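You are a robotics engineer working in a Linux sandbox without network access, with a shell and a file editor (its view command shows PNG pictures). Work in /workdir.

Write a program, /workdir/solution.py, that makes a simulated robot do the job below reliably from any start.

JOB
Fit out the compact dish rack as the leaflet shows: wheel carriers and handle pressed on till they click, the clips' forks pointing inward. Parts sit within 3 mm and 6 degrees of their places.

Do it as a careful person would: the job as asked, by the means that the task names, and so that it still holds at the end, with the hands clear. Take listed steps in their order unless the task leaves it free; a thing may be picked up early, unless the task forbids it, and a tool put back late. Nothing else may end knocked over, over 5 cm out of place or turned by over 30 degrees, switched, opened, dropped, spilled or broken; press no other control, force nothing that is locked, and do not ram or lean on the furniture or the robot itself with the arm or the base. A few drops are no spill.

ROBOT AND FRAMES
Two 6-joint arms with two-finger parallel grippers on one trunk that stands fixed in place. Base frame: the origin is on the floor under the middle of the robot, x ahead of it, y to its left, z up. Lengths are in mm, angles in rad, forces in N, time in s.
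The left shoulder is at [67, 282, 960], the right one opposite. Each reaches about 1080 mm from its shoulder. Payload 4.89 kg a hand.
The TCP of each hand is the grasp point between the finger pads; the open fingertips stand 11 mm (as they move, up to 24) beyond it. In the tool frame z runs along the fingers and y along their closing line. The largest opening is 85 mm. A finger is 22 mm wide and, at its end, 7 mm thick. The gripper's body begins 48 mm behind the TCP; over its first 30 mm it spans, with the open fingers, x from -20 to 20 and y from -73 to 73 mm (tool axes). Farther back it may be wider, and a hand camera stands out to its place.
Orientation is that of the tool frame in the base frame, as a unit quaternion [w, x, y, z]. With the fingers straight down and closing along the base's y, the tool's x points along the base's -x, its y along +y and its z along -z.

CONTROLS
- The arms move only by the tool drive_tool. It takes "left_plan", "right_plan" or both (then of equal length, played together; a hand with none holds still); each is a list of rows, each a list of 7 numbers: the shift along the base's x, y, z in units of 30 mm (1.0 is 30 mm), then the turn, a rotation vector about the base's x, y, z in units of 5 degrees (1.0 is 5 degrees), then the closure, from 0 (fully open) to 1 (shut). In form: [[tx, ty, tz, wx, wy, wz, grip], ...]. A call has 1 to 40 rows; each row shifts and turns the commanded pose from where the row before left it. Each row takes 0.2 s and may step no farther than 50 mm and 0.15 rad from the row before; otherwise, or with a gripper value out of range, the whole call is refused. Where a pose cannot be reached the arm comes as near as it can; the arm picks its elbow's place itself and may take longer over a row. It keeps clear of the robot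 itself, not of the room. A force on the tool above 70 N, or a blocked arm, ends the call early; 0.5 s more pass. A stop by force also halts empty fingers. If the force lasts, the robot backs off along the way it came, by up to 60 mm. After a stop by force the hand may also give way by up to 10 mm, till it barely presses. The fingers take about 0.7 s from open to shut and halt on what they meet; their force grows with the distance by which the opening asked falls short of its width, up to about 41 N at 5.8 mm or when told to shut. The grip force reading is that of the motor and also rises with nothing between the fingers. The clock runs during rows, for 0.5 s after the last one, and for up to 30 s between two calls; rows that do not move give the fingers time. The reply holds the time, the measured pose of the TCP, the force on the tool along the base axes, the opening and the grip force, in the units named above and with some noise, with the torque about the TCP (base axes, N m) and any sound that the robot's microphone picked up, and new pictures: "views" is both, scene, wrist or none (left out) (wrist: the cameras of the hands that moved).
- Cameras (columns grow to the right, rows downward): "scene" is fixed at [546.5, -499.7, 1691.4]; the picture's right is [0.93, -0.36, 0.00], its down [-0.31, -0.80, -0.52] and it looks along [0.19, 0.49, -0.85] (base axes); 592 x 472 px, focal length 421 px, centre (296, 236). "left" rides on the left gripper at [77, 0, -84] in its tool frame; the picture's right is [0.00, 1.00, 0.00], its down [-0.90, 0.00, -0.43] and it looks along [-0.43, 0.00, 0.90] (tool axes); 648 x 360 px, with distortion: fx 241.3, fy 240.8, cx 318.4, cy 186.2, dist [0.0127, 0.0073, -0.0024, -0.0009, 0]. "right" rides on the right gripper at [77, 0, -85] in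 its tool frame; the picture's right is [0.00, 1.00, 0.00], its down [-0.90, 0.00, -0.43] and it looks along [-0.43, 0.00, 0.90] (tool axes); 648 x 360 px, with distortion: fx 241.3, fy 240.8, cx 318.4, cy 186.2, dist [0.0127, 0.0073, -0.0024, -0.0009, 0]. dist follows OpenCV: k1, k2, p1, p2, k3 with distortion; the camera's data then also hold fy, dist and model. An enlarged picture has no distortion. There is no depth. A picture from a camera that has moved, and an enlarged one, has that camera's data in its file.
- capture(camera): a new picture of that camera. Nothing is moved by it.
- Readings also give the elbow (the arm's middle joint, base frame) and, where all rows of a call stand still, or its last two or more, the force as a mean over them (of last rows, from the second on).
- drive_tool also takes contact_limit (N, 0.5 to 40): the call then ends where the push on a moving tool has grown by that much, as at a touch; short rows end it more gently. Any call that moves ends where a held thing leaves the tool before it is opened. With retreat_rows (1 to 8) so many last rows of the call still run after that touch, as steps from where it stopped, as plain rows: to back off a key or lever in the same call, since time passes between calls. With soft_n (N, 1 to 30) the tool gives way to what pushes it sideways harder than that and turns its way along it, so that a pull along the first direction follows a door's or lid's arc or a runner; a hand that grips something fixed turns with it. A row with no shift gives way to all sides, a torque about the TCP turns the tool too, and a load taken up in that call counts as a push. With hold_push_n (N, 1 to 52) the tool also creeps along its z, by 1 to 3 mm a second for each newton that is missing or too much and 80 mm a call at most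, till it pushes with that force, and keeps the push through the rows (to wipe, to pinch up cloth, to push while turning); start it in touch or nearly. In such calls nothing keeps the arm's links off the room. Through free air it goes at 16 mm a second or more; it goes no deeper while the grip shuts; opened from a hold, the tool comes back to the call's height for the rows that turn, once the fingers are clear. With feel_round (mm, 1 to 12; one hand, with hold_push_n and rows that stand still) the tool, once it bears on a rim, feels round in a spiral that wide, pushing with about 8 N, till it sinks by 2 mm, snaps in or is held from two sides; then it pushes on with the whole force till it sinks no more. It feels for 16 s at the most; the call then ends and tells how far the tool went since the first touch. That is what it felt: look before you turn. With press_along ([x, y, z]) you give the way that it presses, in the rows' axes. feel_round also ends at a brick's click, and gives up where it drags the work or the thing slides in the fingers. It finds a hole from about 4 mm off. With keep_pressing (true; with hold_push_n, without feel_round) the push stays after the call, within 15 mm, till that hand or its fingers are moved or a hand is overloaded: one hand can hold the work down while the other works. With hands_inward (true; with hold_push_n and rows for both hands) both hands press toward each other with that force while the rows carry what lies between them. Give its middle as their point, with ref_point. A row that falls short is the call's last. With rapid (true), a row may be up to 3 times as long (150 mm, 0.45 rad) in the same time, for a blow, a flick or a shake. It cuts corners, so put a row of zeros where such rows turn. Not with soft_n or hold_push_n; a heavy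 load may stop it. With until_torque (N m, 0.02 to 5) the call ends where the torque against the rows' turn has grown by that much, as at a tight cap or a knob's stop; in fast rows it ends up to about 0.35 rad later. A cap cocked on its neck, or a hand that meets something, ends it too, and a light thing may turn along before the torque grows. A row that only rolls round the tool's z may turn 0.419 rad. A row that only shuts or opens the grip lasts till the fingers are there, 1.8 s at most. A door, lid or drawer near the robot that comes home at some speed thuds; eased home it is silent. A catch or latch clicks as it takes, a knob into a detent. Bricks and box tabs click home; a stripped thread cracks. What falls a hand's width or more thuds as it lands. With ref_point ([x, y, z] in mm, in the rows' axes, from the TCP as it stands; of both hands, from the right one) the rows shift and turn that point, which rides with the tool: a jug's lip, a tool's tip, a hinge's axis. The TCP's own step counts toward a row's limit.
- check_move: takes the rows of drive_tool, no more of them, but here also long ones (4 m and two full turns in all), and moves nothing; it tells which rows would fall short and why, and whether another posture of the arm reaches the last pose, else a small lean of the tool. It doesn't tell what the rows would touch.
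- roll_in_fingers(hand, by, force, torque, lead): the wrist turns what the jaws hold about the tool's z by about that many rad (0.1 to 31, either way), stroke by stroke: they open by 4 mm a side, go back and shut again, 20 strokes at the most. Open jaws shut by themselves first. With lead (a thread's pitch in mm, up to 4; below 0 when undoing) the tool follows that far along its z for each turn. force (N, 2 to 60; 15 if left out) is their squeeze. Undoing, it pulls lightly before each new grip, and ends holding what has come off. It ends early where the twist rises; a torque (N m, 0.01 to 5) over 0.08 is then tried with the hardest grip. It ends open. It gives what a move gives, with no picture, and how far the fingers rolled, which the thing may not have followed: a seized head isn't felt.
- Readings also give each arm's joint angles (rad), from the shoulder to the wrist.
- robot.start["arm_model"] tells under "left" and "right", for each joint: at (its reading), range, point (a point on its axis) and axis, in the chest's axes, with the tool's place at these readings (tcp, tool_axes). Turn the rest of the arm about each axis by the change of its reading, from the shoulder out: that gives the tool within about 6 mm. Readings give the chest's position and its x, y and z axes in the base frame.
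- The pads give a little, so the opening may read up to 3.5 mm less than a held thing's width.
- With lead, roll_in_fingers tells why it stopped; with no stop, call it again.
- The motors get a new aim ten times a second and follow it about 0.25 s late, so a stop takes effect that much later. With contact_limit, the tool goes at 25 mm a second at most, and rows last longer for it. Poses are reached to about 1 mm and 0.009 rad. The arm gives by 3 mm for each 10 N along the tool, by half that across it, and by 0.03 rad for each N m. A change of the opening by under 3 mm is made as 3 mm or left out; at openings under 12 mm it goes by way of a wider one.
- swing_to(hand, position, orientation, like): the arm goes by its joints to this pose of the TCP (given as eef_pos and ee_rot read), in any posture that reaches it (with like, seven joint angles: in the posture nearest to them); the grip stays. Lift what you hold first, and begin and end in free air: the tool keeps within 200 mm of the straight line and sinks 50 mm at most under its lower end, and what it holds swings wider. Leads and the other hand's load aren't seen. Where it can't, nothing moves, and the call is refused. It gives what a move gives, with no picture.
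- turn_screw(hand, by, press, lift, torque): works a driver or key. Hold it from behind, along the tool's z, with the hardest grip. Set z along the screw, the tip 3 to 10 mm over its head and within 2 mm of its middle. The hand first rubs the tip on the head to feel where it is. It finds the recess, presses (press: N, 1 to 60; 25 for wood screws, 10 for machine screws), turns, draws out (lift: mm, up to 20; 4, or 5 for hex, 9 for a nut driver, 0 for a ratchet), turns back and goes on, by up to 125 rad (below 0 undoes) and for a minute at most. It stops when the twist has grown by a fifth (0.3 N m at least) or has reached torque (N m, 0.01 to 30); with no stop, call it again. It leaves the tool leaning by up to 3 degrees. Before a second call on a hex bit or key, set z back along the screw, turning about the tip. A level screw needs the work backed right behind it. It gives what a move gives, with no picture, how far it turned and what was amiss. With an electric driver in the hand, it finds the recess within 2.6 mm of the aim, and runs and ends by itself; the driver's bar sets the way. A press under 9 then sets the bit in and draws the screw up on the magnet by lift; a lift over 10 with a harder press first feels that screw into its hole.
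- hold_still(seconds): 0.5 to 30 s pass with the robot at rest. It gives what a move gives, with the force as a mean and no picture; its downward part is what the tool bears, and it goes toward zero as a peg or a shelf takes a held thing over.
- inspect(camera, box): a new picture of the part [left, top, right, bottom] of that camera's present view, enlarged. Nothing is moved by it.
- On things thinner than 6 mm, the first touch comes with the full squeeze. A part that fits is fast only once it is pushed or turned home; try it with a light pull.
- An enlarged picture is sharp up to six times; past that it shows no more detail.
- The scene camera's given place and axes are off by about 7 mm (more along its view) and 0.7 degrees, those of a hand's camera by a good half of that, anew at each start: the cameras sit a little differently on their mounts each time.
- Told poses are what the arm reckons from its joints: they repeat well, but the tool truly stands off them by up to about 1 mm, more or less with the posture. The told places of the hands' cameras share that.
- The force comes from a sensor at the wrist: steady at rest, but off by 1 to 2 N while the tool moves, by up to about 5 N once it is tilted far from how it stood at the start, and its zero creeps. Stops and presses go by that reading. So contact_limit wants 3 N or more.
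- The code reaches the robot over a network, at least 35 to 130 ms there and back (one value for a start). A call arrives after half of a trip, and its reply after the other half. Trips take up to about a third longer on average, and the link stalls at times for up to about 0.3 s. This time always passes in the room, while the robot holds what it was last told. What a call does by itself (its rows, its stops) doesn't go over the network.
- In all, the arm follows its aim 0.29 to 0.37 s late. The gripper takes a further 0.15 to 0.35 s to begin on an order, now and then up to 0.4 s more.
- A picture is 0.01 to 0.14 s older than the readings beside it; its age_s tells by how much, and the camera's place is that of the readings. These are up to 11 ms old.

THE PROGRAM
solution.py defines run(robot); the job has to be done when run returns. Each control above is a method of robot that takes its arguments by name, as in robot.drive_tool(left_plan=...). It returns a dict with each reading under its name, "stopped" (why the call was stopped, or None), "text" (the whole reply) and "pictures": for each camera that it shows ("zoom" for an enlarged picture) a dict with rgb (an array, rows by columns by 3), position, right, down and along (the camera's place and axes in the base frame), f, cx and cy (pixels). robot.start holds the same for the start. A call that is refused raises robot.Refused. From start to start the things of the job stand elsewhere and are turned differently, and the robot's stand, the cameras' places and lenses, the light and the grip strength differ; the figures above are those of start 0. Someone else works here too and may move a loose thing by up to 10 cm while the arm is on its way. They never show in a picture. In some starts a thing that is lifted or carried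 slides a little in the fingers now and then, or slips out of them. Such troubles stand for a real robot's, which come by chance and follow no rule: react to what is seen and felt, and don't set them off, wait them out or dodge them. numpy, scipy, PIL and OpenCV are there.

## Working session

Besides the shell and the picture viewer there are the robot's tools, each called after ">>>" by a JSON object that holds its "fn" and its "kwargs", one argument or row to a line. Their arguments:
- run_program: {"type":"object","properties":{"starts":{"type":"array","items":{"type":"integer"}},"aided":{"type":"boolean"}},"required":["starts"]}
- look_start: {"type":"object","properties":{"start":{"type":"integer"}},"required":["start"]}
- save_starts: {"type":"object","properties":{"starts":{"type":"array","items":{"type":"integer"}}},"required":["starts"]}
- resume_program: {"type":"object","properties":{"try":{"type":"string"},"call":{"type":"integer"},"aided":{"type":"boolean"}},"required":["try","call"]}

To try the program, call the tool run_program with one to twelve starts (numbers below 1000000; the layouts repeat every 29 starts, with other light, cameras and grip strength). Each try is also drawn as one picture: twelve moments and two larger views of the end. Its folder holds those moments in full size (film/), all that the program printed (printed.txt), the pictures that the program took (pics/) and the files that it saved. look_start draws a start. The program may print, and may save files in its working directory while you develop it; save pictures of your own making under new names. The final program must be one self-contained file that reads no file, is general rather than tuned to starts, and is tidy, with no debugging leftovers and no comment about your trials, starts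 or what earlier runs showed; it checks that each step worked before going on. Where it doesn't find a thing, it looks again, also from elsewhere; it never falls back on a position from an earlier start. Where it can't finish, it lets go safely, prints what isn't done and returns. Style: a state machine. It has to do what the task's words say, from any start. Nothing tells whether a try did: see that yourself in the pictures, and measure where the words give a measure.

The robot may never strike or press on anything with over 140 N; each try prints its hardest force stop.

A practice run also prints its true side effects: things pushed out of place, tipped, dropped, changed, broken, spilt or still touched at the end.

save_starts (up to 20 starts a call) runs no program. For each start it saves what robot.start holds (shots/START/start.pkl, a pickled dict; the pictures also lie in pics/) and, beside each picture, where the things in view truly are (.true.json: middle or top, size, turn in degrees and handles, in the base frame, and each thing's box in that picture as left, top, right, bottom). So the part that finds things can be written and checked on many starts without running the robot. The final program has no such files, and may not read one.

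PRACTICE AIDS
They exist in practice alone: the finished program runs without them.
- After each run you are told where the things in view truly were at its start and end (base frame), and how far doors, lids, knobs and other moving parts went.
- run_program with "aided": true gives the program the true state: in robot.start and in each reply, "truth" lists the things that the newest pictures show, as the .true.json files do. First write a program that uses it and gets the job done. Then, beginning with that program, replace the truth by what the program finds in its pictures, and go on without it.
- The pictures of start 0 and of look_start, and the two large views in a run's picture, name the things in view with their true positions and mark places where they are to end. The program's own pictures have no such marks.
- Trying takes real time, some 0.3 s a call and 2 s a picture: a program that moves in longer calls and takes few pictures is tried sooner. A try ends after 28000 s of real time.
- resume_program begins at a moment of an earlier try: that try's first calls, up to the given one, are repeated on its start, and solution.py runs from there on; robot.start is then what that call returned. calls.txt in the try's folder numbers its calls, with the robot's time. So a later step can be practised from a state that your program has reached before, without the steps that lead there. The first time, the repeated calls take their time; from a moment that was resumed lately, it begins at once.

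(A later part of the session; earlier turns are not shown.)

```bash
cd /workdir; cat src/f_arm.py src/g_scene.py src/h_plan.py devtail.py
```

```text
# ---------------------------------------------------------------- arms

UPPER_ARM, FOREARM, WRIST_OFFSET, WRIST_AHEAD, WRIST_TO_TCP = 425.0, 392.1, 134.0, 100.0, 242.0
FULL_OPENING = 85.0
CAMERA_AXES = np.array([[0, 1, 0], [-0.9026, 0, -0.4305], [-0.4305, 0, 0.9026]]).T
DOWN = np.diag([-1.0, 1.0, -1.0])
FRAME_SIZE = np.array([648.0, 360.0])


class Mishap(Exception):
    """A step didn't work out."""


class Arm:
    """One arm with its gripper and camera.

    Joints are given as: azimuth, shoulder, elbow, wrist pitch, wrist lean and roll.
    """

    def __init__(self, robot, side):
        self.robot, self.side, self.reply = robot, side, robot.start
        self.inward = -1.0 if side == "left" else 1.0
        self.base = np.add(robot.start["chest position"], robot.start["arm_model"][side]["point"][0])
        self.aim = self.pose
        self.parked = frame(turn(Z, -25 * self.inward) @ DOWN, (430, -560 * self.inward, 1080))
        self.opening, self.snags, self.heard = FULL_OPENING, [], set()
        picture = robot.start["pictures"][side]
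        self.lens = picture["f"], np.array([picture["cx"], picture["cy"]])
        self.told_mount = frame(Rotation.from_matrix(CAMERA_AXES).as_matrix(),
                                apply(inverse(self.pose), picture["position"]))
        self.mount = self.told_mount

    @property
    def pose(self):
        w, x, y, z = self.reply[self.side + "_ee_rot"]
        return frame(Rotation.from_quat([x, y, z, w]).as_matrix(), self.reply[self.side + "_eef_pos"])

    @property
    def width(self):
        return float(self.reply[self.side + "_width"])

    @property
    def force(self):
        return np.array(self.reply[self.side + "_wrist_force"], float)

    def joints_for(self, poses):
        """Joint angles for tool poses in the arm's usual posture, and whether they are within reach."""
        poses = np.asarray(poses)
        tool_x, tool_z = poses[..., :3, 0], poses[..., :3, 2]
        wrist = poses[..., :3, 3] - WRIST_TO_TCP * tool_z - self.base
        radius = np.maximum(np.hypot(wrist[..., 0], wrist[..., 1]), WRIST_OFFSET)
        azimuth = np.arctan2(wrist[..., 1], wrist[..., 0]) - self.inward * np.arcsin(WRIST_OFFSET / radius)
        ahead = np.stack([np.cos(azimuth), np.sin(azimuth), 0 * azimuth], axis=-1)
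        left = np.cross(Z, ahead)
        link = unit(np.cross(tool_z, left))
        inner = wrist - WRIST_AHEAD * link
        out, up = (inner * ahead).sum(-1), inner[..., 2]
        cosine = (out ** 2 + up ** 2 - UPPER_ARM ** 2 - FOREARM ** 2) / (2 * UPPER_ARM * FOREARM)
        elbow = np.arccos(np.clip(cosine, -1, 1))
        shoulder = np.arctan2(out, up) - np.arctan2(FOREARM * np.sin(elbow), UPPER_ARM + FOREARM * np.cos(elbow))
        pitch = np.arctan2(link[..., 2], (link * ahead).sum(-1))
        lean = np.arcsin(np.clip((tool_z * left).sum(-1), -1, 1))
        roll = np.arctan2((np.cross(link, tool_x) * tool_z).sum(-1), -(link * tool_x).sum(-1))
        within = (elbow > 0.16) & (elbow < 2.6) & (np.abs(roll) < 2.98) & (np.abs(lean) < 1.15) & (np.abs(pitch) < 1.3)
        return np.stack([azimuth, shoulder, elbow, pitch, lean, roll], axis=-1), within

    def links(self, joints):
        """Tool poses for joint angles, with the elbow, the forearm's end and the two wrist centres."""
        azimuth, shoulder, elbow, pitch, lean, roll = np.moveaxis(np.asarray(joints, float)[..., None], -2, 0)
        ahead = np.cos(azimuth) * X + np.sin(azimuth) * Y
        left = np.cross(Z, ahead)
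        bend = self.base + UPPER_ARM * (np.sin(shoulder) * ahead + np.cos(shoulder) * Z)
        end = bend + FOREARM * (np.sin(shoulder + elbow) * ahead + np.cos(shoulder + elbow) * Z)
        inner = end + self.inward * WRIST_OFFSET * left
        link = np.cos(pitch) * ahead + np.sin(pitch) * Z
        outer = inner + WRIST_AHEAD * link
        tool_z = np.cos(lean) * np.cross(left, link) + np.sin(lean) * left
        tool_x = -np.cos(roll) * link + np.sin(roll) * np.cross(tool_z, link)
        poses = np.zeros(tool_z.shape[:-1] + (4, 4))
        poses[..., :3, :] = np.stack([tool_x, np.cross(tool_z, tool_x), tool_z, outer + WRIST_TO_TCP * tool_z], axis=-1)
        poses[..., 3, 3] = 1
        return poses, (bend, end, inner, outer)

    def follow(self, poses, step=40.0, rest=1, **options):
        """Drives through poses in rows of at most step mm. Returns why it stopped early, or None."""
        rows, last = [], self.aim
        for pose in poses:
            shift, rotation = pose[:3, 3] - last[:3, 3], rotation_between(last, pose)
            count = int(max(1, np.ceil(np.linalg.norm(shift) / step), np.ceil(np.linalg.norm(rotation) / 0.14)))
            rows += [[*(shift / 30 / count), *(np.degrees(rotation) / 5 / count)]] * count
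            last = pose
        rows += [[0.0] * 6] * rest
        closure = 1 - self.opening / FULL_OPENING
        for first in range(0, len(rows), 40):
            plan = [[float(v) for v in (*row, closure)] for row in rows[first:first + 40]]
            self.reply = self.robot.drive_tool(**{self.side + "_plan": plan}, **options)
            self.heard.update(str(self.reply.get("heard", "")).replace(",", " ").split())
            if self.reply["stopped"]:
                self.aim = self.pose
                return str(self.reply["stopped"])
        self.aim = last
        return None

    def settle(self, pose):
        """Goes to a pose nearby, and corrects by what the joints read."""
        for _ in range(3):
            shift, angle = gap(self.pose, pose)
            if shift > 0.6 or angle > 0.35:
                self.aim = self.pose
                self.follow([pose], step=15)
        self.aim = pose

    def set_opening(self, opening):
        if opening != self.opening:
            self.opening = float(opening)
            self.follow([], rest=3)

    def snap(self, box):
        reply = self.robot.inspect(camera=self.side, box=[int(round(v)) for v in box])
        return View(reply["pictures"]["zoom"], self.told_mount, self.mount, self.width)

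    def look_at(self, points, margin):
        """An enlarged picture that holds the points with so many mm around them."""
        focal, centre = self.lens
        q = apply(inverse(self.pose @ self.mount), points)
        depth = np.maximum(q[:, 2:], 30)
        low = np.clip(focal * (q[:, :2] - margin) / depth + centre, 0, FRAME_SIZE).min(axis=0)
        high = np.clip(focal * (q[:, :2] + margin) / depth + centre, 0, FRAME_SIZE).max(axis=0)
        size = FRAME_SIZE * np.clip(((high - low) / FRAME_SIZE).max(), 1 / 6, 1)
        low = np.clip((low + high - size) / 2, 0, FRAME_SIZE - size)
        return self.snap([*low, *(low + size)])


# ---------------------------------------------------------------- what stands on the table

LOOSE_SPREAD = (3, 3, 0.7, 0.003, 0.003, 0.07)
LEANING_SPREAD = (2, 2, 1.0, 0.025, 0.025, 0.03)


class Part:
    """A part and where it is. seat is the number of its seat once it is fitted; a propped part doesn't lie on the table."""

    def __init__(self, kind, pose, propped=False):
        self.kind, self.pose, self.propped, self.seat = kind, pose, propped, None

    @property
    def body(self):
        return Body(self.kind.solids, self.pose)

    def touches(self, body):
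        return np.sum(depth_inside(body.solids, apply(inverse(body.pose) @ self.pose, self.kind.points)) > -1) > 10


class Scene:
    def __init__(self):
        self.table = 740.0
        self.rack = self.holder = None
        self.top, self.strangers = np.ones(CELLS, np.uint8), np.zeros((2, *CELLS), np.float32)
        self.parts, self.reliefs = [], {}

    def fixtures(self):
        return [Body(solids, pose) for solids, pose in ((RACK, self.rack), (HOLDER, self.holder)) if pose is not None]

    def bodies(self, without=None, near=None):
        """Everything known, or only what lies near a point."""
        parts = [p for p in self.parts if p is not without and (near is None or np.linalg.norm(p.pose[:2, 3] - near[:2]) < 230)]
        return self.fixtures() + [p.body for p in parts]

    def loose(self, kind=None):
        return [p for p in self.parts if p.seat is None and kind in (None, p.kind)]

    def fitted(self, kind):
        return [p for p in self.parts if p.seat is not None and p.kind is kind]

    def host_of(self, kind):
        """The body that parts of this kind go onto, if it is in place."""
        if kind.host is None:
            return Body(RACK, self.rack)
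        return next((p.body for p in self.fitted(kind.host)), None)

    def empty_seats(self, kind):
        return sorted(set(range(len(kind.seats))) - {p.seat for p in self.fitted(kind)})

    def missing(self):
        return {k.name: len(self.empty_seats(k)) - len(self.loose(k)) for k in LEAFLET_ORDER
                if len(self.empty_seats(k)) > len(self.loose(k))}

    def find_rack(self, survey):
        """Its rough pose. The posts and the handle's plate tell its ends apart."""
        for _, rough in survey.candidates(RACK, np.eye(4), 1, period=180):
            pose, fit = fit_pose(survey.views, Body(RACK, rough), [], (4, 4, 1.5, 0.001, 0.001, 0.02), 12)
            if fit.support > 0.35:
                return max((pose, pose @ HALF_TURN), key=lambda T: fit_pose(
                    survey.views, Body(RACK[-7:], T), [Body(RACK[:-7], T)], (1, 1, 1, 1e-3, 1e-3, 1e-3))[1].support)
        return None

    def find_holder(self, survey):
        """The block that the dividers stand in, as long as one of them is left there."""
        found = [(0.5, self.holder)]
        for slot, period in zip(HOLDER_SLOTS, (360, 180)):
            stocked = HOLDER + [Solid(apply(slot, s.corners), s.tint, s.radius) for s in DIVIDER.solids]
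            for _, rough in survey.candidates(stocked, np.eye(4), 7, period, "white"):
                if not Part(DIVIDER, rough).touches(Body(RACK, self.rack)):
                    pose, fit = fit_pose(survey.views, Body(stocked, rough), [Body(RACK, self.rack)], LOOSE_SPREAD, 9)
                    found.append((fit.support, pose))
        return max(found, key=lambda f: f[0])[1]

    def sightings(self, survey):
        """Everything that may be a loose part, with a score."""
        fixed = self.bodies()
        for slot in HOLDER_SLOTS if self.holder is not None else ():
            pose, fit = fit_pose(survey.views, Body(DIVIDER.solids, self.holder @ slot), fixed, LEANING_SPREAD, 6)
            yield fit.support * likeness(survey.views, Body(DIVIDER.solids, pose), fixed), Part(DIVIDER, pose, propped=True)
        for kind in LEAFLET_ORDER:
            count = len(self.empty_seats(kind))
            for rank, rest in enumerate(kind.looks if count else ()):
                period = 360 // len(kind.twins) if abs(rest[2, 2]) > 0.9 else 360
                for merit, rough in survey.candidates(kind.solids, rest, count + 3, period):
                    pose, fit = fit_pose(survey.views, Body(kind.solids, rough), fixed, LOOSE_SPREAD, 9)
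                    score = 0.93 ** rank * np.sqrt(merit) * fit.support * likeness(survey.views, Body(kind.solids, pose), fixed)
                    yield score, Part(kind, pose)

    def check_fitted(self, survey):
        """Counts a fitted part as loose again if it is seen off its seat."""
        for part in [p for p in self.parts if p.seat is not None]:
            scenery = self.fixtures() + [p.body for p in self.parts if p.seat is not None and p is not part]
            pose, fit = fit_pose(survey.views, part.body, scenery, (2, 2, 2, 0.03, 0.03, 0.03), 6)
            log("  fitted", part.kind.name, part.seat, (pose - part.pose)[:3, 3], round(gap(pose, part.pose)[1], 1), round(fit.support, 2), fit.count)  #DEV

    def take_stock(self, survey):
        """Replaces the loose parts and the unknown obstacles by what the survey shows."""
        self.parts = [p for p in self.parts if p.seat is not None]
        self.holder = self.find_holder(survey)
        for score, part in sorted(self.sightings(survey), key=lambda sighting: -sighting[0]):
            wanted = len(self.loose(part.kind)) < len(self.empty_seats(part.kind))
            part.score = score  #DEV
            if score > 0.3 and wanted and (part.propped or not any(map(part.touches, self.bodies()))):
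                self.parts.append(part)
        self.top, self.strangers = survey.top, survey.strangers(self.bodies())

    def relief(self, body):
        """The cells that a body covers, and its heights above the table there."""
        key = id(body.solids), body.pose.tobytes()
        if key not in self.reliefs:
            rows, columns = cells_of(apply(body.pose, corners_of(body.solids)))
            window = np.s_[rows.min():rows.max() + 1, columns.min():columns.max() + 1]
            above = np.insert(PLACES[window], 2, self.table + 500, axis=-1)
            drop = first_hit(body, above.reshape(-1, 3), -Z)[0].reshape(above.shape[:2])
            self.reliefs[key] = window, np.maximum(500 - drop, 0)
        return self.reliefs[key]


class Obstacles:
    """Height maps of all but one part. Whatever is above them can also go straight up."""

    def __init__(self, scene, without=None):
        self.table = scene.table
        heights, possible = np.array(scene.strangers)
        for body in scene.bodies(without):
            window, relief = scene.relief(body)
            heights[window] = np.maximum(heights[window], relief)
        self.tight, self.roomy, self.ample = (self.grown(heights, margin) for margin in (2.0, 9.0, 20.0))
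        self.doubtful = self.grown(possible, 6.0)
        self.wide = self.table + cv2.dilate(heights, np.ones((41, 41), np.uint8))
        self.room = np.minimum(depth_within(heights == 0), depth_within(scene.top > 0))

    def grown(self, heights, margin):
        heights = cv2.dilate(heights, disc(margin))
        return self.table + heights + margin * (heights > 0)

    def placed(self, arm, joints, points):
        """Cells and heights of points in the tool frame, and whether the links behind the hand are clear."""
        poses, (bend, end, inner, outer) = arm.links(joints)
        points = apply_each(poses.astype(np.float32), points.astype(np.float32))
        links = np.stack([outer, inner, (inner + end) / 2, end, 1.3 * end - 0.3 * inner, 0.8 * end + 0.2 * bend], axis=1)
        return cells_of(points), points[..., 2], (links[..., 2] - 62 > self.wide[cells_of(links)]).all(axis=1)

    def cost(self, arm, joints, points):
        """How close the arm and these points come to things; infinite where they touch."""
        cells, height, clear = self.placed(arm, joints, points)
        close = (height < self.roomy[cells]).sum(axis=1)
        cost = 1.5 * ramp(close, -10, 40) * (close > 0) + 3.0 * (height < self.doubtful[cells]).any(axis=1)
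        return np.where(clear & (height > self.tight[cells]).all(axis=1), cost, np.inf)

    def passable(self, arm, joints, points):
        """Whether there is room enough to move through these postures at speed."""
        cells, height, clear = self.placed(arm, joints, points)
        return clear.all() and (height > np.maximum(self.ample[cells], self.table + 20)).all()


# ---------------------------------------------------------------- planning

HOVER, GAP, REGRASP_COST = 60.0, 14.0, 3.0

# One pick and place. goal is the part's pose after it; seat is None if that is on the table.
Move = namedtuple("Move", "cost part arm grasp goal seat")


def tilt_of(tools):
    return np.degrees(np.arccos(np.clip(-tools[..., 2, 2], -1, 1)))


def hand_costs(arm, obstacles, tools, points, rise=HOVER):
    """What speaks against having the hand at these poses and rising from them; infinite where it can't."""
    joints, within = arm.joints_for(tools)
    above, also = arm.joints_for(shifted(tools, rise * Z))
    rows, costs = np.flatnonzero(within & also), np.full(len(tools), np.inf)
    strain = ramp(np.minimum(joints[rows, 2], above[rows, 2]), 0.55, 0.15) + ramp(np.abs(joints[rows, 5]), 2.8, 3.0)
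    snags = sum(np.abs((tools[rows] - snag)[:, :3] / (0.15, 0.15, 0.15, 8)).max(axis=(1, 2)) < 1 for snag in arm.snags)
    costs[rows] = (tilt_of(tools[rows]) / 40) ** 2 + 2 * strain + 3 * snags + obstacles.cost(arm, joints[rows], points)
    return costs


class Planner:
    """Finds the next move for one kind of part. A hold is one arm with one grasp."""

    def __init__(self, scene, kind, holds):
        self.scene, self.kind, self.holds = scene, kind, holds

    def costs(self, obstacles, poses, rests, rise=HOVER):
        """For each pose of the part and each hold, the cost of having the hand there."""
        costs = np.full((len(poses), len(self.holds)), np.inf)
        for column, (arm, grasp) in enumerate(self.holds):
            rows = np.flatnonzero(np.take(grasp.fits, rests))
            if len(rows):
                points = hand_points(grasp.width, grasp.opening)
                costs[rows, column] = grasp.cost / 2 + hand_costs(arm, obstacles, poses[rows] @ grasp.tool, points, rise)
        return costs

    def at_part(self, obstacles, part):
        return self.costs(obstacles, part.pose[None], [self.kind.rest_of(part.pose)])[0]

    def at_seats(self, obstacles):
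        """The empty seats, the poses that the part may have on them, and their costs."""
        host = self.scene.host_of(self.kind).pose
        seats, poses = zip(*[(seat, host @ self.kind.seats[seat] @ twin)
                             for seat in self.scene.empty_seats(self.kind) for twin in self.kind.twins])
        lean = np.array([tilt_of(poses[0] @ grasp.tool) for _, grasp in self.holds])
        costs = self.costs(obstacles, np.array(poses), [0] * len(poses), self.kind.engage + GAP)
        return seats, poses, costs + np.where(lean < self.kind.lean, 2 * (lean / self.kind.lean) ** 2, np.inf)

    def on_table(self, obstacles):
        """Poses for setting the part down, at the roomiest place of each patch of table near the rack, and their costs."""
        room = obstacles.room * np.all(np.abs(PLACES - self.scene.rack[:2, 3]) < (220, 480), axis=-1)
        patches = np.arange(CELLS[0])[:, None] // 25 * CELLS[1] + np.arange(CELLS[1]) // 25
        places = [PLACES[cell] for cell in ndimage.maximum_position(room, patches, np.unique(patches[room > 20]))]
        poses, rests, cramped = [], [], []
        for index, rest in self.kind.steady_rests():
            centred = shifted(rest, middle_of(Body(self.kind.solids, rest)) * (-1, -1, 0))
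            turned = np.array([frame(turn(Z, yaw), self.scene.table * Z) @ centred for yaw in range(0, 360, 15)])
            for place in places:
                placed = shifted(turned, np.r_[place, 0])
                least = obstacles.room[cells_of(apply_each(placed, self.kind.points))].min(axis=1)
                poses += list(placed[least > 11])
                rests += [index] * np.sum(least > 11)
                cramped += list(ramp(least[least > 11], 35, 10))
        poses = np.reshape(poses, (-1, 4, 4))
        return poses, self.costs(obstacles, poses, np.array(rests, int)) + 0.5 * np.reshape(cramped, (-1, 1))

    def by_table(self, obstacles):
        """For each hold: what is left to pay if the part is set down and taken anew, and where to set it down."""
        poses, costs = self.on_table(obstacles)
        if not len(poses):
            return np.full(len(self.holds), np.inf), [None] * len(self.holds)
        left = to_seat = self.at_seats(obstacles)[2].min(axis=0)
        for _ in range(4):
            onward = costs + REGRASP_COST + (costs + left).min(axis=1, keepdims=True)
            left = np.minimum(to_seat, onward.min(axis=0))
        return onward.min(axis=0), poses[onward.argmin(axis=0)]

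    def best_move(self, parts):
        """The first move of the cheapest way to get one of these parts onto a seat, or None."""
        moves, picks = [], []
        for part in parts:
            obstacles = Obstacles(self.scene, part)
            picks.append(self.at_part(obstacles, part))
            seats, poses, costs = self.at_seats(obstacles)
            row, column = np.unravel_index((costs + picks[-1]).argmin(), costs.shape)
            moves.append(Move(costs[row, column] + picks[-1][column], part, *self.holds[column], poses[row], seats[row]))
        if min(move.cost for move in moves) > REGRASP_COST + 2.5 and np.isfinite(picks).any():
            left, goals = self.by_table(Obstacles(self.scene, parts[0] if len(parts) == 1 else None))
            for part, pick in zip(parts, picks):
                column = (pick + left).argmin()
                moves.append(Move(pick[column] + left[column], part, *self.holds[column], goals[column], None))
        best = min(moves, key=lambda move: move.cost)
        return best if np.isfinite(best.cost) else None


def next_move(scene, arms, kind):
    """Plans with the usual grasps, and also with the best spare ones if those hardly get at any part."""
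    holds, parts = list(itertools.product(arms, kind.grasps)), scene.loose(kind)
    picks = [Planner(scene, kind, holds).at_part(Obstacles(scene, part), part).min() for part in parts]
    move = Planner(scene, kind, holds).best_move(parts) if min(picks) < 5 else None
    if move is None:
        for part in parts:
            spare = list(itertools.product(arms, kind.spare_grasps(kind.rest_of(part.pose))))
            costs = Planner(scene, kind, spare).at_part(Obstacles(scene, part), part)
            holds += [spare[k] for k in costs.argsort()[:8] if np.isfinite(costs[k])]
        move = Planner(scene, kind, holds).best_move(parts)
    return move


def fingertip_holds(scene, arm, part):
    """The best few poses in which the shut fingertips bear on a low, level face of the part, and their costs."""
    window, relief = scene.relief(part.body)
    level = (relief > 0) & (relief < 25) & (cv2.erode(relief, disc(2), borderValue=0) > cv2.dilate(relief, disc(6)) - 0.5)
    if not level.any():
        return []
    spots = spread_out(np.dstack([PLACES[window], scene.table + relief])[level], 12)
    points, (x, y, _) = hand_points(0, 0), spots[0] - arm.base
    tools = []
    for side, tilt, roll in itertools.product((-25, 0, 25), range(0, 41, 5), range(0, 360, 15)):
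        R = turn(Z, np.degrees(np.arctan2(y, x)) + side) @ turn(Y, -tilt) @ turn(Z, roll) @ DOWN
        turned = points @ R.T
        lowest = turned[turned[:, 2] < turned[:, 2].min() + 0.5].mean(axis=0)
        tools += [frame(R, spot - lowest) for spot in spots]
    tools = np.array(tools)
    offset = np.linalg.norm(apply_each(tools, [fingertip(0) * Z])[:, 0] - middle_of(part.body), axis=1)
    costs = hand_costs(arm, Obstacles(scene), shifted(tools, 4 * Z), points) + offset / 25
    return [(tools[k], costs[k]) for k in costs.argsort()[:30] if np.isfinite(costs[k])]


def next_drag(scene, arms, part):
    """A move that slides a part under the shut fingertips to where it is easier to grasp, or None."""
    kind, obstacles = part.kind, Obstacles(scene, part)
    shifts = np.array([[turn(Z, way) @ X * length for length in range(10, 171, 10)] for way in range(0, 360, 15)])
    points, centre = apply(part.pose, kind.points), middle_of(part.body)
    room = obstacles.room[cells_of(points + shifts[:, :, None])].min(axis=-1)
    free = np.minimum.accumulate(room, axis=1) >= np.clip(obstacles.room[cells_of(points)].min() - 2, 1, 8)
    if not free.any():
        return None
    planner, ends = Planner(scene, kind, list(itertools.product(arms, kind.grasps))), np.full(free.shape, np.inf)
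    ends[free] = 0.01 * np.min([np.linalg.norm(centre + shifts[free] - arm.base, axis=1) for arm in arms], axis=0)
    for yaw in (-0.35, 0, 0.35):
        poses = np.array([twist(np.r_[shift, yaw * Z], centre) @ part.pose for shift in shifts[free]])
        ends[free] += planner.costs(obstacles, poses, [kind.rest_of(part.pose)] * len(poses)).min(axis=1).clip(0, 8) / 3
    ends[:, :2] = np.inf
    moves = []
    for arm in arms:
        for tool, cost in fingertip_holds(scene, arm, part):
            along = np.full(free.shape, np.inf)
            along[free] = hand_costs(arm, obstacles, np.array([shifted(tool, s) for s in shifts[free]]), hand_points(0, 0))
            costs = (cost + np.maximum.accumulate(along, axis=1)) / 2 + ends
            best = np.unravel_index(costs.argmin(), costs.shape)
            grasp = Grasp(inverse(part.pose) @ tool, 0, 0, 0, ())
            moves.append(Move(costs[best], part, arm, grasp, shifted(part.pose, shifts[best]), None))
    return min((move for move in moves if np.isfinite(move.cost)), key=lambda move: move.cost, default=None)


def climb(arm, pose, points, level):
    """Poses that lead up till all the points are above the level, drawing back where the arm is too short."""
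    poses, rise = [pose], level - apply(pose, points)[:, 2].min()
    for step in np.diff(np.linspace(0, rise, int(np.ceil(max(rise, 0) / 25)) + 1)):
        back = unit((arm.base - poses[-1][:3, 3]) * (1, 1, 0))
        tries = np.array([shifted(poses[-1], step * Z + distance * back) for distance in range(0, 120, 4)])
        poses.append(tries[np.argmax(arm.joints_for(tries)[0][:, 2] > 0.16)])
    return poses


def route(arm, obstacles, goal, points):
    """Poses that lead up, across and down to the goal, with a short halt at each corner."""
    for level in obstacles.table + np.array([105, 145, 190, 240, 300, 360]):
        up, down = (climb(arm, pose, points, level) for pose in (arm.pose, goal))
        start, end = arm.joints_for([up[-1], down[-1]])[0]
        across = np.linspace(start, end, int(np.abs((end - start) / (0.04, 0.06, 0.07, 0.1, 0.1, 0.12)).max()) + 2)
        slanting = [pose for leg in (up, down) for pose in leg if np.any(pose[:2, 3] != leg[0][:2, 3])]
        if obstacles.passable(arm, across, points) and not (
                slanting and np.isinf(obstacles.cost(arm, arm.joints_for(slanting)[0], points)).any()):
            return up[1:] + list(arm.links(across)[0]) + down[::-1]
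    raise Mishap("the %s arm finds no free way" % arm.side)


import pickle, time, traceback
from PIL import Image
np.set_printoptions(precision=2, suppress=True, linewidth=200, legacy='1.25')
LOG = None; SHOWN = []; CALLS = [0]; JOB = [None]
def log(*a):
    global LOG
    if LOG is None: LOG = open('log.txt', 'w')
    print('[%d]' % CALLS[0], *a, file=LOG, flush=True)
    if a[0] == '==' and a[1] in ('choose', 'survey') and JOB[0]: dump(JOB[0])
def dump(j):
    sc = j.scene
    if sc.rack is None: return
    d = dict(rack=sc.rack, table=sc.table, holder=sc.holder, top=sc.top, strangers=np.array(sc.strangers, np.float16), parts=[(LEAFLET_ORDER.index(p.kind), p.pose, p.propped, p.seat) for p in sc.parts],
             mounts=[a.mount for a in j.arms], told=[a.told_mount for a in j.arms], opening=[a.opening for a in j.arms])
    import gzip
    pickle.dump(d, gzip.open('state%03d.gz' % CALLS[0], 'wb', 1))
def log_move(m):
    k = m.part.kind; d = lambda P: 'r%d(%d,%d)' % (k.rest_of(P), P[0, 3], P[1, 3])
    log('MOVE', k.name, m.arm.side, d(m.part.pose), '>', d(m.goal) if m.seat is None else 'S%d' % m.seat, 'w%d' % m.grasp.width,
        'tilt %d/%d' % (round(tilt_of(m.part.pose @ m.grasp.tool)), round(tilt_of(m.goal @ m.grasp.tool))), 'cost %.1f' % m.cost)
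def log_arm(a, tag, T):
    r = a.reply
    log('   ', tag, 'off', a.pose[:3, 3] - T[:3, 3], '%.1fdeg' % gap(a.pose, T)[1], 'F', a.force, 'w', a.width, (r['stopped'] or '')[:140], r.get('heard', ''))
def show(view, body, pose, fit, scenery):
    name = {id(k.solids): k.name for k in LEAFLET_ORDER}.get(id(body.solids), 'rack')
    log('    look#%d' % len(SHOWN), name, 'shift', middle_of(Body(body.solids, pose)) - middle_of(body), 'rot', np.degrees(rotation_between(body.pose, pose)), 'support %.2f n %d' % (fit.support, fit.count))
    im = (255 * (np.clip(view.rgb - 5, 0, 255) / 255) ** (1 / 1.4)).astype(np.uint8)
    p = outline(view, Body(body.solids, pose), [view.fingers, *scenery])[0]
    for q in view.project(p)[0]: cv2.circle(im, tuple(int(v) for v in np.round(q)), 1, (255, 0, 0), -1)
    Image.fromarray(im).save('look%03d.jpg' % len(SHOWN), quality=85)
    SHOWN.append(1)
    pickle.dump((view.pic, view.tool, view.mount, view.width, name, body.pose, pose, [({id(k.solids): k.name for k in LEAFLET_ORDER}.get(id(b.solids), 'rack' if b.solids is RACK else 'holder'), b.pose) for b in scenery]), open('look%03d.pkl' % (len(SHOWN) - 1), 'wb'))
_init = View.__init__
def _vinit(self, picture, told_mount, mount, width):
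    _init(self, picture, told_mount, mount, width); self.pic, self.width = dict(picture), width
View.__init__ = _vinit
_S = Survey.__init__
def _sinit(self, views, table):
    _S(self, views, table)
    pickle.dump([(v.pic, v.tool, v.mount, v.width) for v in views], open('survey%03d.pkl' % CALLS[0], 'wb'))
Survey.__init__ = _sinit
class Rec:
    def __init__(s, robot): s._r = robot; s.start = robot.start; s.Refused = robot.Refused
    def __getattr__(s, n):
        f = getattr(s._r, n)
        def g(**kw):
            CALLS[0] += 1
            return f(**kw)
        return g
RESUME = None
def run(robot):
    t0 = time.time()
    j = JOB[0] = Job(Rec(robot)) if RESUME is None else RESUME(Rec(robot))
    try: j.run()
    finally: log('real time', round(time.time() - t0), 'cpu', round(time.process_time()), 'robot time', j.arms[0].reply['time'], j.arms[1].reply['time'])
```

View /workdir/runs/013_start0/look045.jpg

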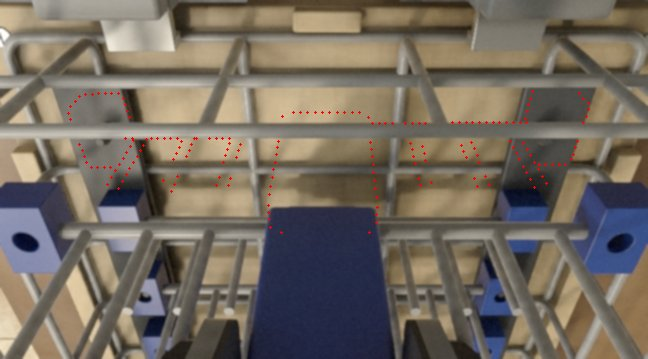

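```bash
cd /workdir; grep -n -B22 -A12 "look#45" runs/013_start0/log.txt | cut -c1-220; sed -n 255,275p runs/013_start0/calls.txt | cut -c1-250; cat runs/013_start0/printed.txt
```

```text
205-[241] == insert
206-[244]     above off [-0.25  0.59 -0.34] 0.1deg F [-0.3  0.2 -0.9] w 12.1  
207-[245]     in off [0.05 0.69 0.76] 0.1deg F [-0.7 -0.3  0.4] w 12.1 stopped in row 2 (left hand): the force on the tool changed by as much as was asked; the commanded pose now lies on the row's line, as far a 
208-[245] == release
209-[247] == verify
210-[248]     look#41 tine row shift [-0.28  0.43 -0.98] rot [0.07 0.02 0.03] support 0.95 n 178
211-[248] == choose
212-[248] MOVE tine row left r0(1005,210) > S4 w32 tilt 15/15 cost 2.7
213-[248] == approach
214-[251]     look#42 tine row shift [ 0.64 -0.73 -1.3 ] rot [-0.03  0.01 -0.04] support 0.99 n 285
215-[251] == grasp
216-[254]     down off [0.18 0.42 2.61] 0.1deg F [-0.4  0.8  4.2] w 40.0  
217-[255]     shut off [-0.12  0.12  0.11] 0.2deg F [ 0.5 -0.1  0.7] w 32.0  
218-[256] == carry
219-[257] == sight
220-[258]     look#43 tine row shift [-0.01 -2.03 -0.18] rot [-0.47  0.09  0.01] support 0.94 n 226
221-[259]     look#44 rack shift [-0.02 -0.45 -1.71] rot [0.05 0.09 0.17] support 0.69 n 1549
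222-[259] == insert
223-[260]     above off [ 0.05  0.39 -0.37] 0.3deg F [-0.4  0.3  0.1] w 32.0  
224-[261]     in off [ 0.55 -0.01  0.13] 0.3deg F [-0.2  0.5 -0.6] w 32.0 stopped in row 2 (left hand): the force on the tool changed by as much as was asked; the commanded pose now lies on the row's line, as far a 
225-[261] == release
226-[263] == verify
227:[264]     look#45 tine row shift [0.95 3.41 0.36] rot [ 1.13 -0.88  0.93] support 0.29 n 188
228-[264] == recover
229-[265] == survey
230-[288]   fitted tine row 4 [ 0.6   0.74 -0.28] 0.3 0.86 631
231-[288]   fitted tine row 3 [-0.15  0.52  0.15] 0.5 0.84 655
232-[288]   fitted tine row 2 [-0.3   0.83  0.08] 0.3 0.8 802
233-[288]   fitted wheel carrier 0 [ 0.07 -0.54 -0.27] 0.2 0.8 246
234-[288]   fitted tine row 1 [0.11 0.68 0.03] 0.3 0.82 822
235-[288]   fitted wheel carrier 1 [ 0.28 -0.89  0.04] 0.3 0.77 367
236-[288]   fitted wheel carrier 3 [ 0.35  0.72 -0.15] 0.5 0.79 349
237-[288]   fitted wheel carrier 2 [0.07 0.9  0.24] 0.6 0.77 299
238-[288]   fitted tine row 0 [ 0.06  1.14 -0.15] 0.3 0.79 806
239-[288] stock {} [('divi', 0, 884.0, -192.0, 0.79), ('divi', 0, 883.0, -232.0, 0.77), ('divi', 0, 883.0, -271.0, 0.74), ('clip', 0, 1091.0, -187.0, 0.73), ('bask', 0, 918.0, -365.0, 0.72), ('clip', 0, 599.0, -70.0, 0.6
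255 577.3 s drive_tool
256 578.8 s drive_tool
257 584.8 s drive_tool
258 584.8 s inspect
259 585.0 s inspect
260 586.3 s drive_tool
261 588.0 s drive_tool
262 589.6 s drive_tool
263 591.1 s drive_tool
264 591.2 s inspect
265 592.8 s drive_tool
266 594.9 s drive_tool
267 600.6 s drive_tool
268 600.7 s inspect
269 604.8 s drive_tool
270 604.9 s inspect
271 609.6 s drive_tool
272 609.7 s inspect
273 612.8 s drive_tool
274 612.9 s inspect
275 616.6 s drive_tool
Trouble: the tine row doesn't seem to sit right
Trouble: the handle doesn't seem to sit right
The rack is fitted out.
```

```bash
cd /workdir; cat src/c_shapes.py src/c_u_kinds.py
```

```text
# ---------------------------------------------------------------- shapes
# Every shape stands on its origin with z up, as it does in the finished rack.

BOTH = (-1, 1)
PEG_ROWS = (-38.8, 1.2, 41.2, 81.2, 121.2)
POSTS = (21.1, 101.1)
GROOVES = (-46.0, 0.0, 46.0)


def rack_shape():
    solids = [box(about(130.5), about(163.8), (0, 19.7), "wood")]
    for s in BOTH:
        for z in (22, 64.9, 97.7):
            solids += [rod((118 * s, -141, z), (118 * s, 141, z), 2, "wire"),
                       rod((-105, 154.2 * s, z), (105, 154.2 * s, z), 2, "wire")]
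        solids += [rod((118 * s, y, 32), (118 * s, y, 97), 2, "wire") for y in range(-140, 141, 40)]
        solids += [rod((x, 154.2 * s, 32), (x, 154.2 * s, 97), 2, "wire") for x in (-85, -30, 30, 85)]
        solids += [rod((30 * s, -144, 22), (30 * s, 144, 22), 2, "wire"),
                   box((76.4 * s, 102.5 * s), (-145, 139), (24, 27.8), "dark"),
                   box((96 * s, 101 * s), (-139, -80), (27.8, 40), "dark", traced=False),
                   box((76.4 * s, 96 * s), (-144.3, -139.3), (27.8, 40), "dark", traced=False),
                   box((76.4 * s, 96 * s), (-79.5, -74.5), (27.8, 40), "dark", traced=False),
                   box((120.5 * s, 130.5 * s), about(105), (19.7, 26), "wood", traced=False),
                   box(about(12), (156.5 * s, 163.8 * s), (19.7, 26), "wood", traced=False)]
        for t in BOTH:
            solids += [box(about(12, 64 * s), (152.4 * t, 188 * t), (31.6, 31.7), "steel"),
                       box(about(11.2, 64 * s), (153 * t, 187.2 * t), (22, 31), "table", traced=False),
                       box(about(7, 64 * s), about(2, 180 * t), (31.7, 47.7), "steel", traced=False)]
    solids += [rod((-108, y, 22.5), (108, y, 22.5), 2, "wire") for y in range(-140, 141, 40)]
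    for y in POSTS:
        solids += [box(about(9.8, 118), about(9.8, y), (94, 101.7), "dark", 0.8),
                   box(about(3.5, 118), about(3.5, y), (101.7, 118.3), "dark", 0.8)]
    return solids + [box(about(6.7, -118), about(44), (101.6, 101.7), "steel"),
                     box(about(6.2, -118), about(43.5), (94, 101), "table", traced=False),
                     box(about(2, -118), about(24.7), (101.7, 117.7), "steel", traced=False)]


def carrier_shape():
    solids = [box(about(9.8), about(18), (16, 34.5), "grey"), box(about(9.9), about(18), (34, 46), "grey", 1.5)]
    angles = np.radians(np.arange(0, 360, 15))
    for s in BOTH:
        solids.append(Solid([(x, 34.7 * s + 16 * np.cos(a), 16 + 16 * np.sin(a))
                             for x in about(6.5) for a in angles], "white"))
        solids += [box((7.3 * t, 9.8 * t), (17.5 * s, 39.6 * s), (13.2, 23.8), "grey") for t in BOTH]
    return solids


def tine_shape():
    solids = [box(about(6), about(16), (4, 64), "blue", 1.5), rod((0, -77, 8.2), (0, 77, 8.2), 2.5, "wire")]
    for s in BOTH:
        solids.append(box(about(12), about(8, 85 * s), (0, 14), "blue", 0.5))
        solids += [rod((0, y * s, 10), (0, y * s, 48), 1.8, "wire") for y in (33, 51, 69)]
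    return solids


def basket_shape():
    solids = [box(about(29), about(95), (0, 3), "dark")]
    for s in BOTH:
        solids += [box((26 * s, 29 * s), about(95), (72, 75), "grey"),
                   box(about(29), (92 * s, 95 * s), (72, 75), "grey"),
                   box((26 * s, 28.8 * s), about(94), (3, 72), "dark", traced=False),
                   box(about(28), (92 * s, 94.8 * s), (3, 72), "dark", traced=False)]
        solids += [box((26 * s, 29 * s), (92 * t, 95 * t), (3, 72), "dark") for t in BOTH]
        solids += [box((22 * s, 26 * s), about(5, y), (3, 73), "dark", traced=False) for y in GROOVES]
    return solids


def divider_shape():
    return [box(about(1.5), about(25.5), (0, 72), "pale"), box(about(3), about(16), (72, 92), "white", 1)]


def clip_shape():
    prong = ((4.2, 26), (9.9, 26), (3.4, 42), (9.9, 46), (7.7, 49.7), (8.3, 49.7))
    return ([box(about(10), about(10), (0, 18), "white", 0.5), box(about(10), (10, 26), (0, 5), "white", 0.5),
             box(about(3.8), about(3.8), (18, 18.05), "hole"), box(about(4.3), about(4.3), (-0.05, 0), "hole")]
            + [Solid([(x * s, y, z) for x, y in prong for z in (0, 5)], "white") for s in BOTH])


def handle_shape():
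    return ([box(about(9), about(55), (0, 28), "blue", 1.5), box(about(3), about(25.5), (-0.05, 0), "slot")]
            + [box((9 * s, 9.1 * s), about(47), (5, 18), "steel") for s in BOTH])


def holder_shape():
    return [box(about(60), about(34), (0, 26), "wood")]


def fingertip(width):
    """How far the fingertips stand beyond the TCP at this opening."""
    return np.sqrt(57.15 ** 2 - (width / 2 - 5) ** 2) - 32.3


def finger_shape(width):
    """Both fingers in the tool frame. Each pad has a light strip on the side that faces the camera."""
    tip, solids = fingertip(width), []
    profile = [(s * x, tip - z) for s in BOTH for x, z in ((11, 37), (11, 3.5), (10, 1), (7.5, 0))]
    for s in BOTH:
        def across(near, far):
            return s * (width / 2 - 0.4 + near), s * (width / 2 - 0.4 + far)

        solids += [Solid([(x, y, z) for x, z in profile for y in across(0, 7)], "black"),
                   box((11, 11.05), across(0, 7), (tip - 37, tip - 2.5), "grey"),
                   box(about(8), across(6, 14), (tip - 40, tip - 5), "black", traced=False),
                   box(about(8), across(-1.5, 18), (tip - 60, tip - 38), "black", traced=False),
                   box(about(15), across(3, 38), (-70, tip - 43), "black", traced=False)]
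    return solids


RACK, HOLDER = rack_shape(), holder_shape()
HOLDER_SLOTS = [frame(None, (x, 0, 5)) for x in (-40, 0, 40)]


def skin(front, back, pitch):
    """Points on the faces of a piece that tapers between two rectangles, each (x span, y span, z)."""
    (front_low, front_high), (back_low, back_high) = [np.array([x, y, (z, z)], float).T for x, y, z in (front, back)]
    sizes = np.maximum(np.abs(front_high - front_low), np.abs(back_high - back_low)) + abs(back[2] - front[2]) * Z
    shares = np.stack(np.meshgrid(*[np.linspace(0, 1, int(np.ceil(n / pitch)) + 1) for n in sizes]), axis=-1).reshape(-1, 3)
    shares = shares[(shares[:, :2] % 1 == 0).any(axis=1) | (shares[:, 2] == 0)]
    depth = shares[:, 2:]
    return (front_low + shares * (front_high - front_low)) * (1 - depth) + (back_low + shares * (back_high - back_low)) * depth


@functools.lru_cache(maxsize=None)
def hand_points(width, opening):
    """Points on the hand, in the tool frame, that cover its fingers from this opening down to this width."""
    tip, inner, outer = fingertip(width), width / 2 + 0.8, opening / 2
    pad, backing = (inner, outer + 7), (outer + 7, outer + 13.5)
    finger = np.concatenate([
        skin((about(8), pad, tip), (about(11), pad, tip - 3.2), 4),
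        skin((about(11), pad, tip - 7), (about(11), pad, tip - 38), 6),
        skin((about(7.5), backing, tip - 6), (about(8), backing, tip - 38), 8),
        skin((about(15), (inner, outer + 20), tip - 39), (about(16), (inner, outer + 36), tip - 47), 8),
        skin((about(16), (inner, outer + 37), tip - 54), (about(22), (0, 79), -62), 12)])
    return np.concatenate([
        finger, finger * (1, -1, 1),
        skin((about(22), about(79), -70), (about(24), about(79), -100), 15),
        skin((about(38), about(40), -85), (about(42), about(42), -230), 22),
        skin(((-60, -35), about(30), -84), ((-60, -35), about(30), -128), 15),
        skin(((62, 97), about(18), -83), ((40, 106), about(18), -124), 15)])


# ---------------------------------------------------------------- kinds of parts and ways to grasp them

HALF_TURN, QUARTER_TURN = frame(turn(Z, 180)), turn(Z, 90)
UPRIGHT, ON_SIDE, UPSIDE_DOWN = np.eye(3), turn(Y, 90), turn(Y, 180)
STEEPEST_GRASP = 62.0

# Two opposite faces: their middle, the axis and width between them, how far the fingertips
# may go past the middle, and how much wider the fingers open on each side.
Site = namedtuple("Site", "middle axis width depth play")
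Grasp = namedtuple("Grasp", "tool width opening cost fits")


class Kind:
    """A kind of part.

    seats: its places, in the frame of the rack or of the host that it goes into.
    engage: how far it slides onto its seat; touch: the force that tells that it is held up on the way.
    lean: how far the hand may lean while it puts the part on.
    """

    def __init__(self, name, solids, rests, sites, spare_sites, seats, engage, touch, lean, host=None, clicks=False, symmetric=True):
        self.name, self.solids, self.sites, self.seats, self.host = name, solids, sites, seats, host
        self.spare_sites, self.engage, self.touch, self.lean, self.clicks = spare_sites, engage, touch, lean, clicks
        self.corners = corners_of(solids)
        self.twins = [np.eye(4), HALF_TURN] if symmetric else [np.eye(4)]
        self.looks = [frame(R, -(self.corners @ R.T)[:, 2].min() * Z) for R in rests]
        self.rests = self.looks + [r @ twin for twin in self.twins[1:] for r in self.looks if abs(r[2, 2]) < 0.9]
        self.points = self.surface_points()

    def surface_points(self):
        low, high = self.corners.min(axis=0), self.corners.max(axis=0)
        grid = np.stack(np.meshgrid(*[np.linspace(a, b, int((b - a) / 2.5) + 2) for a, b in zip(low, high)]), axis=-1).reshape(-1, 3)
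        return spread_out(grid[np.abs(depth_inside(self.solids, grid)) < 1.3], 160)

    def rest_of(self, pose):
        return int(np.argmax([rest[2, :3] @ pose[2, :3] for rest in self.rests]))

    def steady_rests(self):
        """The rest poses, by number, that have a wide enough foot."""
        placed = [apply(rest, self.corners) for rest in self.rests]
        return [(index, self.rests[index]) for index, p in enumerate(placed) if np.ptp(p[p[:, 2] < 0.8, :2], axis=0).min() > 10]

    def settled(self, pose, height):
        """The nearest pose in which the part rests level at this height."""
        rest = self.rests[self.rest_of(pose)]
        R = pose[:3, :3] @ rest[:3, :3].T
        yaw = np.degrees(np.arctan2(R[1, 0] - R[0, 1], R[0, 0] + R[1, 1]))
        return frame(turn(Z, yaw), np.r_[pose[:2, 3], height]) @ rest

    def grasps(self):
        return self.grasps_on(self.sites, 15, range(len(self.rests)), 2.0)

    @functools.lru_cache(maxsize=None)
    def spare_grasps(self, rest):
        """Many more grasps for one rest pose, to get a part out of a tight place."""
        return self.grasps_on(self.sites + self.spare_sites, 5, [rest], 1.0)

    def grasps_on(self, sites, step, rests, clearance):
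        """For every site and direction, the firmest grasp for each set of these rest poses that it suits."""
        best = {}
        for (number, site), angle in itertools.product(enumerate(sites), range(0, 360, step)):
            along = turn(site.axis, angle) @ np.cross(site.axis, Y if site.axis[0] else X)
            R = np.column_stack([np.cross(site.axis, along), site.axis, along])
            possible = tuple(bool(index in rests and abs(rest[2, :3] @ site.axis) < 0.05
                                  and -rest[2, :3] @ along > np.cos(np.radians(STEEPEST_GRASP)))
                             for index, rest in enumerate(self.rests))
            for sunk, aside in itertools.product(np.arange(site.depth, -3, -1.5), (0, -2, 2, -5, 5)) if any(possible) else ():
                tool = frame(R, site.middle + (sunk - fingertip(site.width)) * along + aside * R[:, 0])
                grasp = self.grasp_at(site, tool, possible, clearance)
                if grasp:
                    key = number, angle, grasp.fits
                    best[key] = min(best.get(key, grasp), grasp, key=lambda g: g.cost)
                    if grasp.fits == possible:
                        break
        return [grasp._replace(tool=grasp.tool @ flip) for grasp in best.values() for flip in (np.eye(4), HALF_TURN)]

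    def grasp_at(self, site, tool, possible, clearance):
        """The grasp with this tool pose, if it is firm and can come down onto the part in some rest pose."""
        opening = site.width + 2 * site.play
        hand = apply(tool, hand_points(site.width, opening))
        possible = [ok and apply(rest, hand)[:, 2].min() > clearance for ok, rest in zip(possible, self.rests)]
        pad = np.mgrid[-10:11:2.0, site.width / 2 - 0.9:site.width / 2:1, -36:0:2.0].reshape(3, -1).T + (fingertip(site.width) + 1) * Z
        area = any(possible) and 4 * min((depth_inside(self.solids, apply(tool, pad * (1, s, 1))) > 0).sum() for s in BOTH)
        near = hand[np.all(np.abs(hand - site.middle) < 105, axis=1)]
        fits = tuple(bool(ok and area >= 20 and np.isinf(
            first_hit(Body(self.solids, np.eye(4)), near - 1.2 * rest[2, :3], rest[2, :3])[0]).all())
            for ok, rest in zip(possible, self.rests))
        return Grasp(tool, site.width, opening, 150 / area, fits) if any(fits) else None


CARRIER = Kind("wheel carrier", carrier_shape(), [UPRIGHT, ON_SIDE, UPSIDE_DOWN],
               [Site((0, 0, 39), Y, 36, 7.5, 5), Site((0, 0, 34), X, 19.8, 6, 5), Site((0, 0, 31), Z, 30, 7.5, 5)],
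               [Site((0, 34.7 * s, 16), turn(X, a) @ Z, 32, 7.5, 4) for s in BOTH for a in range(-45, 46, 15)]
               + [Site((0, 32 * s, 19), X, 19.6, 7.5, 4) for s in BOTH],
               [frame(QUARTER_TURN, (64 * s, 180 * t, 15.7)) for t in BOTH for s in BOTH], 16, 14, 16, clicks=True)
TINE_ROW = Kind("tine row", tine_shape(), [UPRIGHT, turn(Y, 96.8)],
                [Site((0, 0, 50), X, 12, 10.5, 5), Site((0, 0, 57), Y, 32, 6, 4)],
                [Site((0, 0, 34), Z, 60, 4.5, 5)] + [Site((0, 85 * s, 7), X, 24, 6, 5) for s in BOTH],
                [frame(QUARTER_TURN, (0, y, 27.8)) for y in PEG_ROWS], 12, 5, 31)
BASKET = Kind("basket", basket_shape(), [UPRIGHT, ON_SIDE],
              [Site((27.5 * s, 23 * t, 62), X, 3, 12, 6) for s in BOTH for t in BOTH]
              + [Site((0, 93.5 * t, 62), Y, 3, 12, 5) for t in BOTH],
              [Site((27.5 * s, 70 * t, 62), X, 3, 12, 5) for s in BOTH for t in BOTH] + [Site((0, 0, 37.5), Z, 75, 0, 4)],
              [frame(QUARTER_TURN, (0, -109.4, 27.8))], 12.2, 6, 31)
DIVIDER = Kind("divider", divider_shape(), [UPRIGHT, turn(Y, 88.8)],
               [Site((0, 0, 83), X, 6, 7.5, 6), Site((0, 0, 83), Y, 32, 7.5, 5)], [],
               [frame(QUARTER_TURN, (0, y, 4)) for y in GROOVES], 71, 5, 46, host=BASKET)
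CLIP = Kind("clip", clip_shape(), [UPRIGHT, ON_SIDE, turn(Y, -90), UPSIDE_DOWN],
            [Site((0, 0, 10), X, 20, 7.5, 5), Site((0, 0, 11), Y, 20, 4.5, 5)],
            [Site((0, y, 3), X, 20, 3, 5) for y in (22, 36)] + [Site((0, 0, 9), Z, 18, 7.5, 5)],
            [frame(QUARTER_TURN, (118, y, 101.7)) for y in POSTS], 17, 8, 31, symmetric=False)
HANDLE = Kind("handle", handle_shape(), [UPRIGHT, ON_SIDE, UPSIDE_DOWN, turn(X, 90)],
              [Site((0, 0, 15), X, 18, 9, 5), Site((0, 0, 14), Z, 28, 7.5, 5)],
              [Site((0, 38 * s, 14), axis, width, 7.5, 4) for s in BOTH for axis, width in ((X, 18), (Z, 28))],
              [frame(None, (-118, 0, 101.7))], 16, 12, 31, clicks=True)
LEAFLET_ORDER = (CARRIER, TINE_ROW, BASKET, DIVIDER, CLIP, HANDLE)
```

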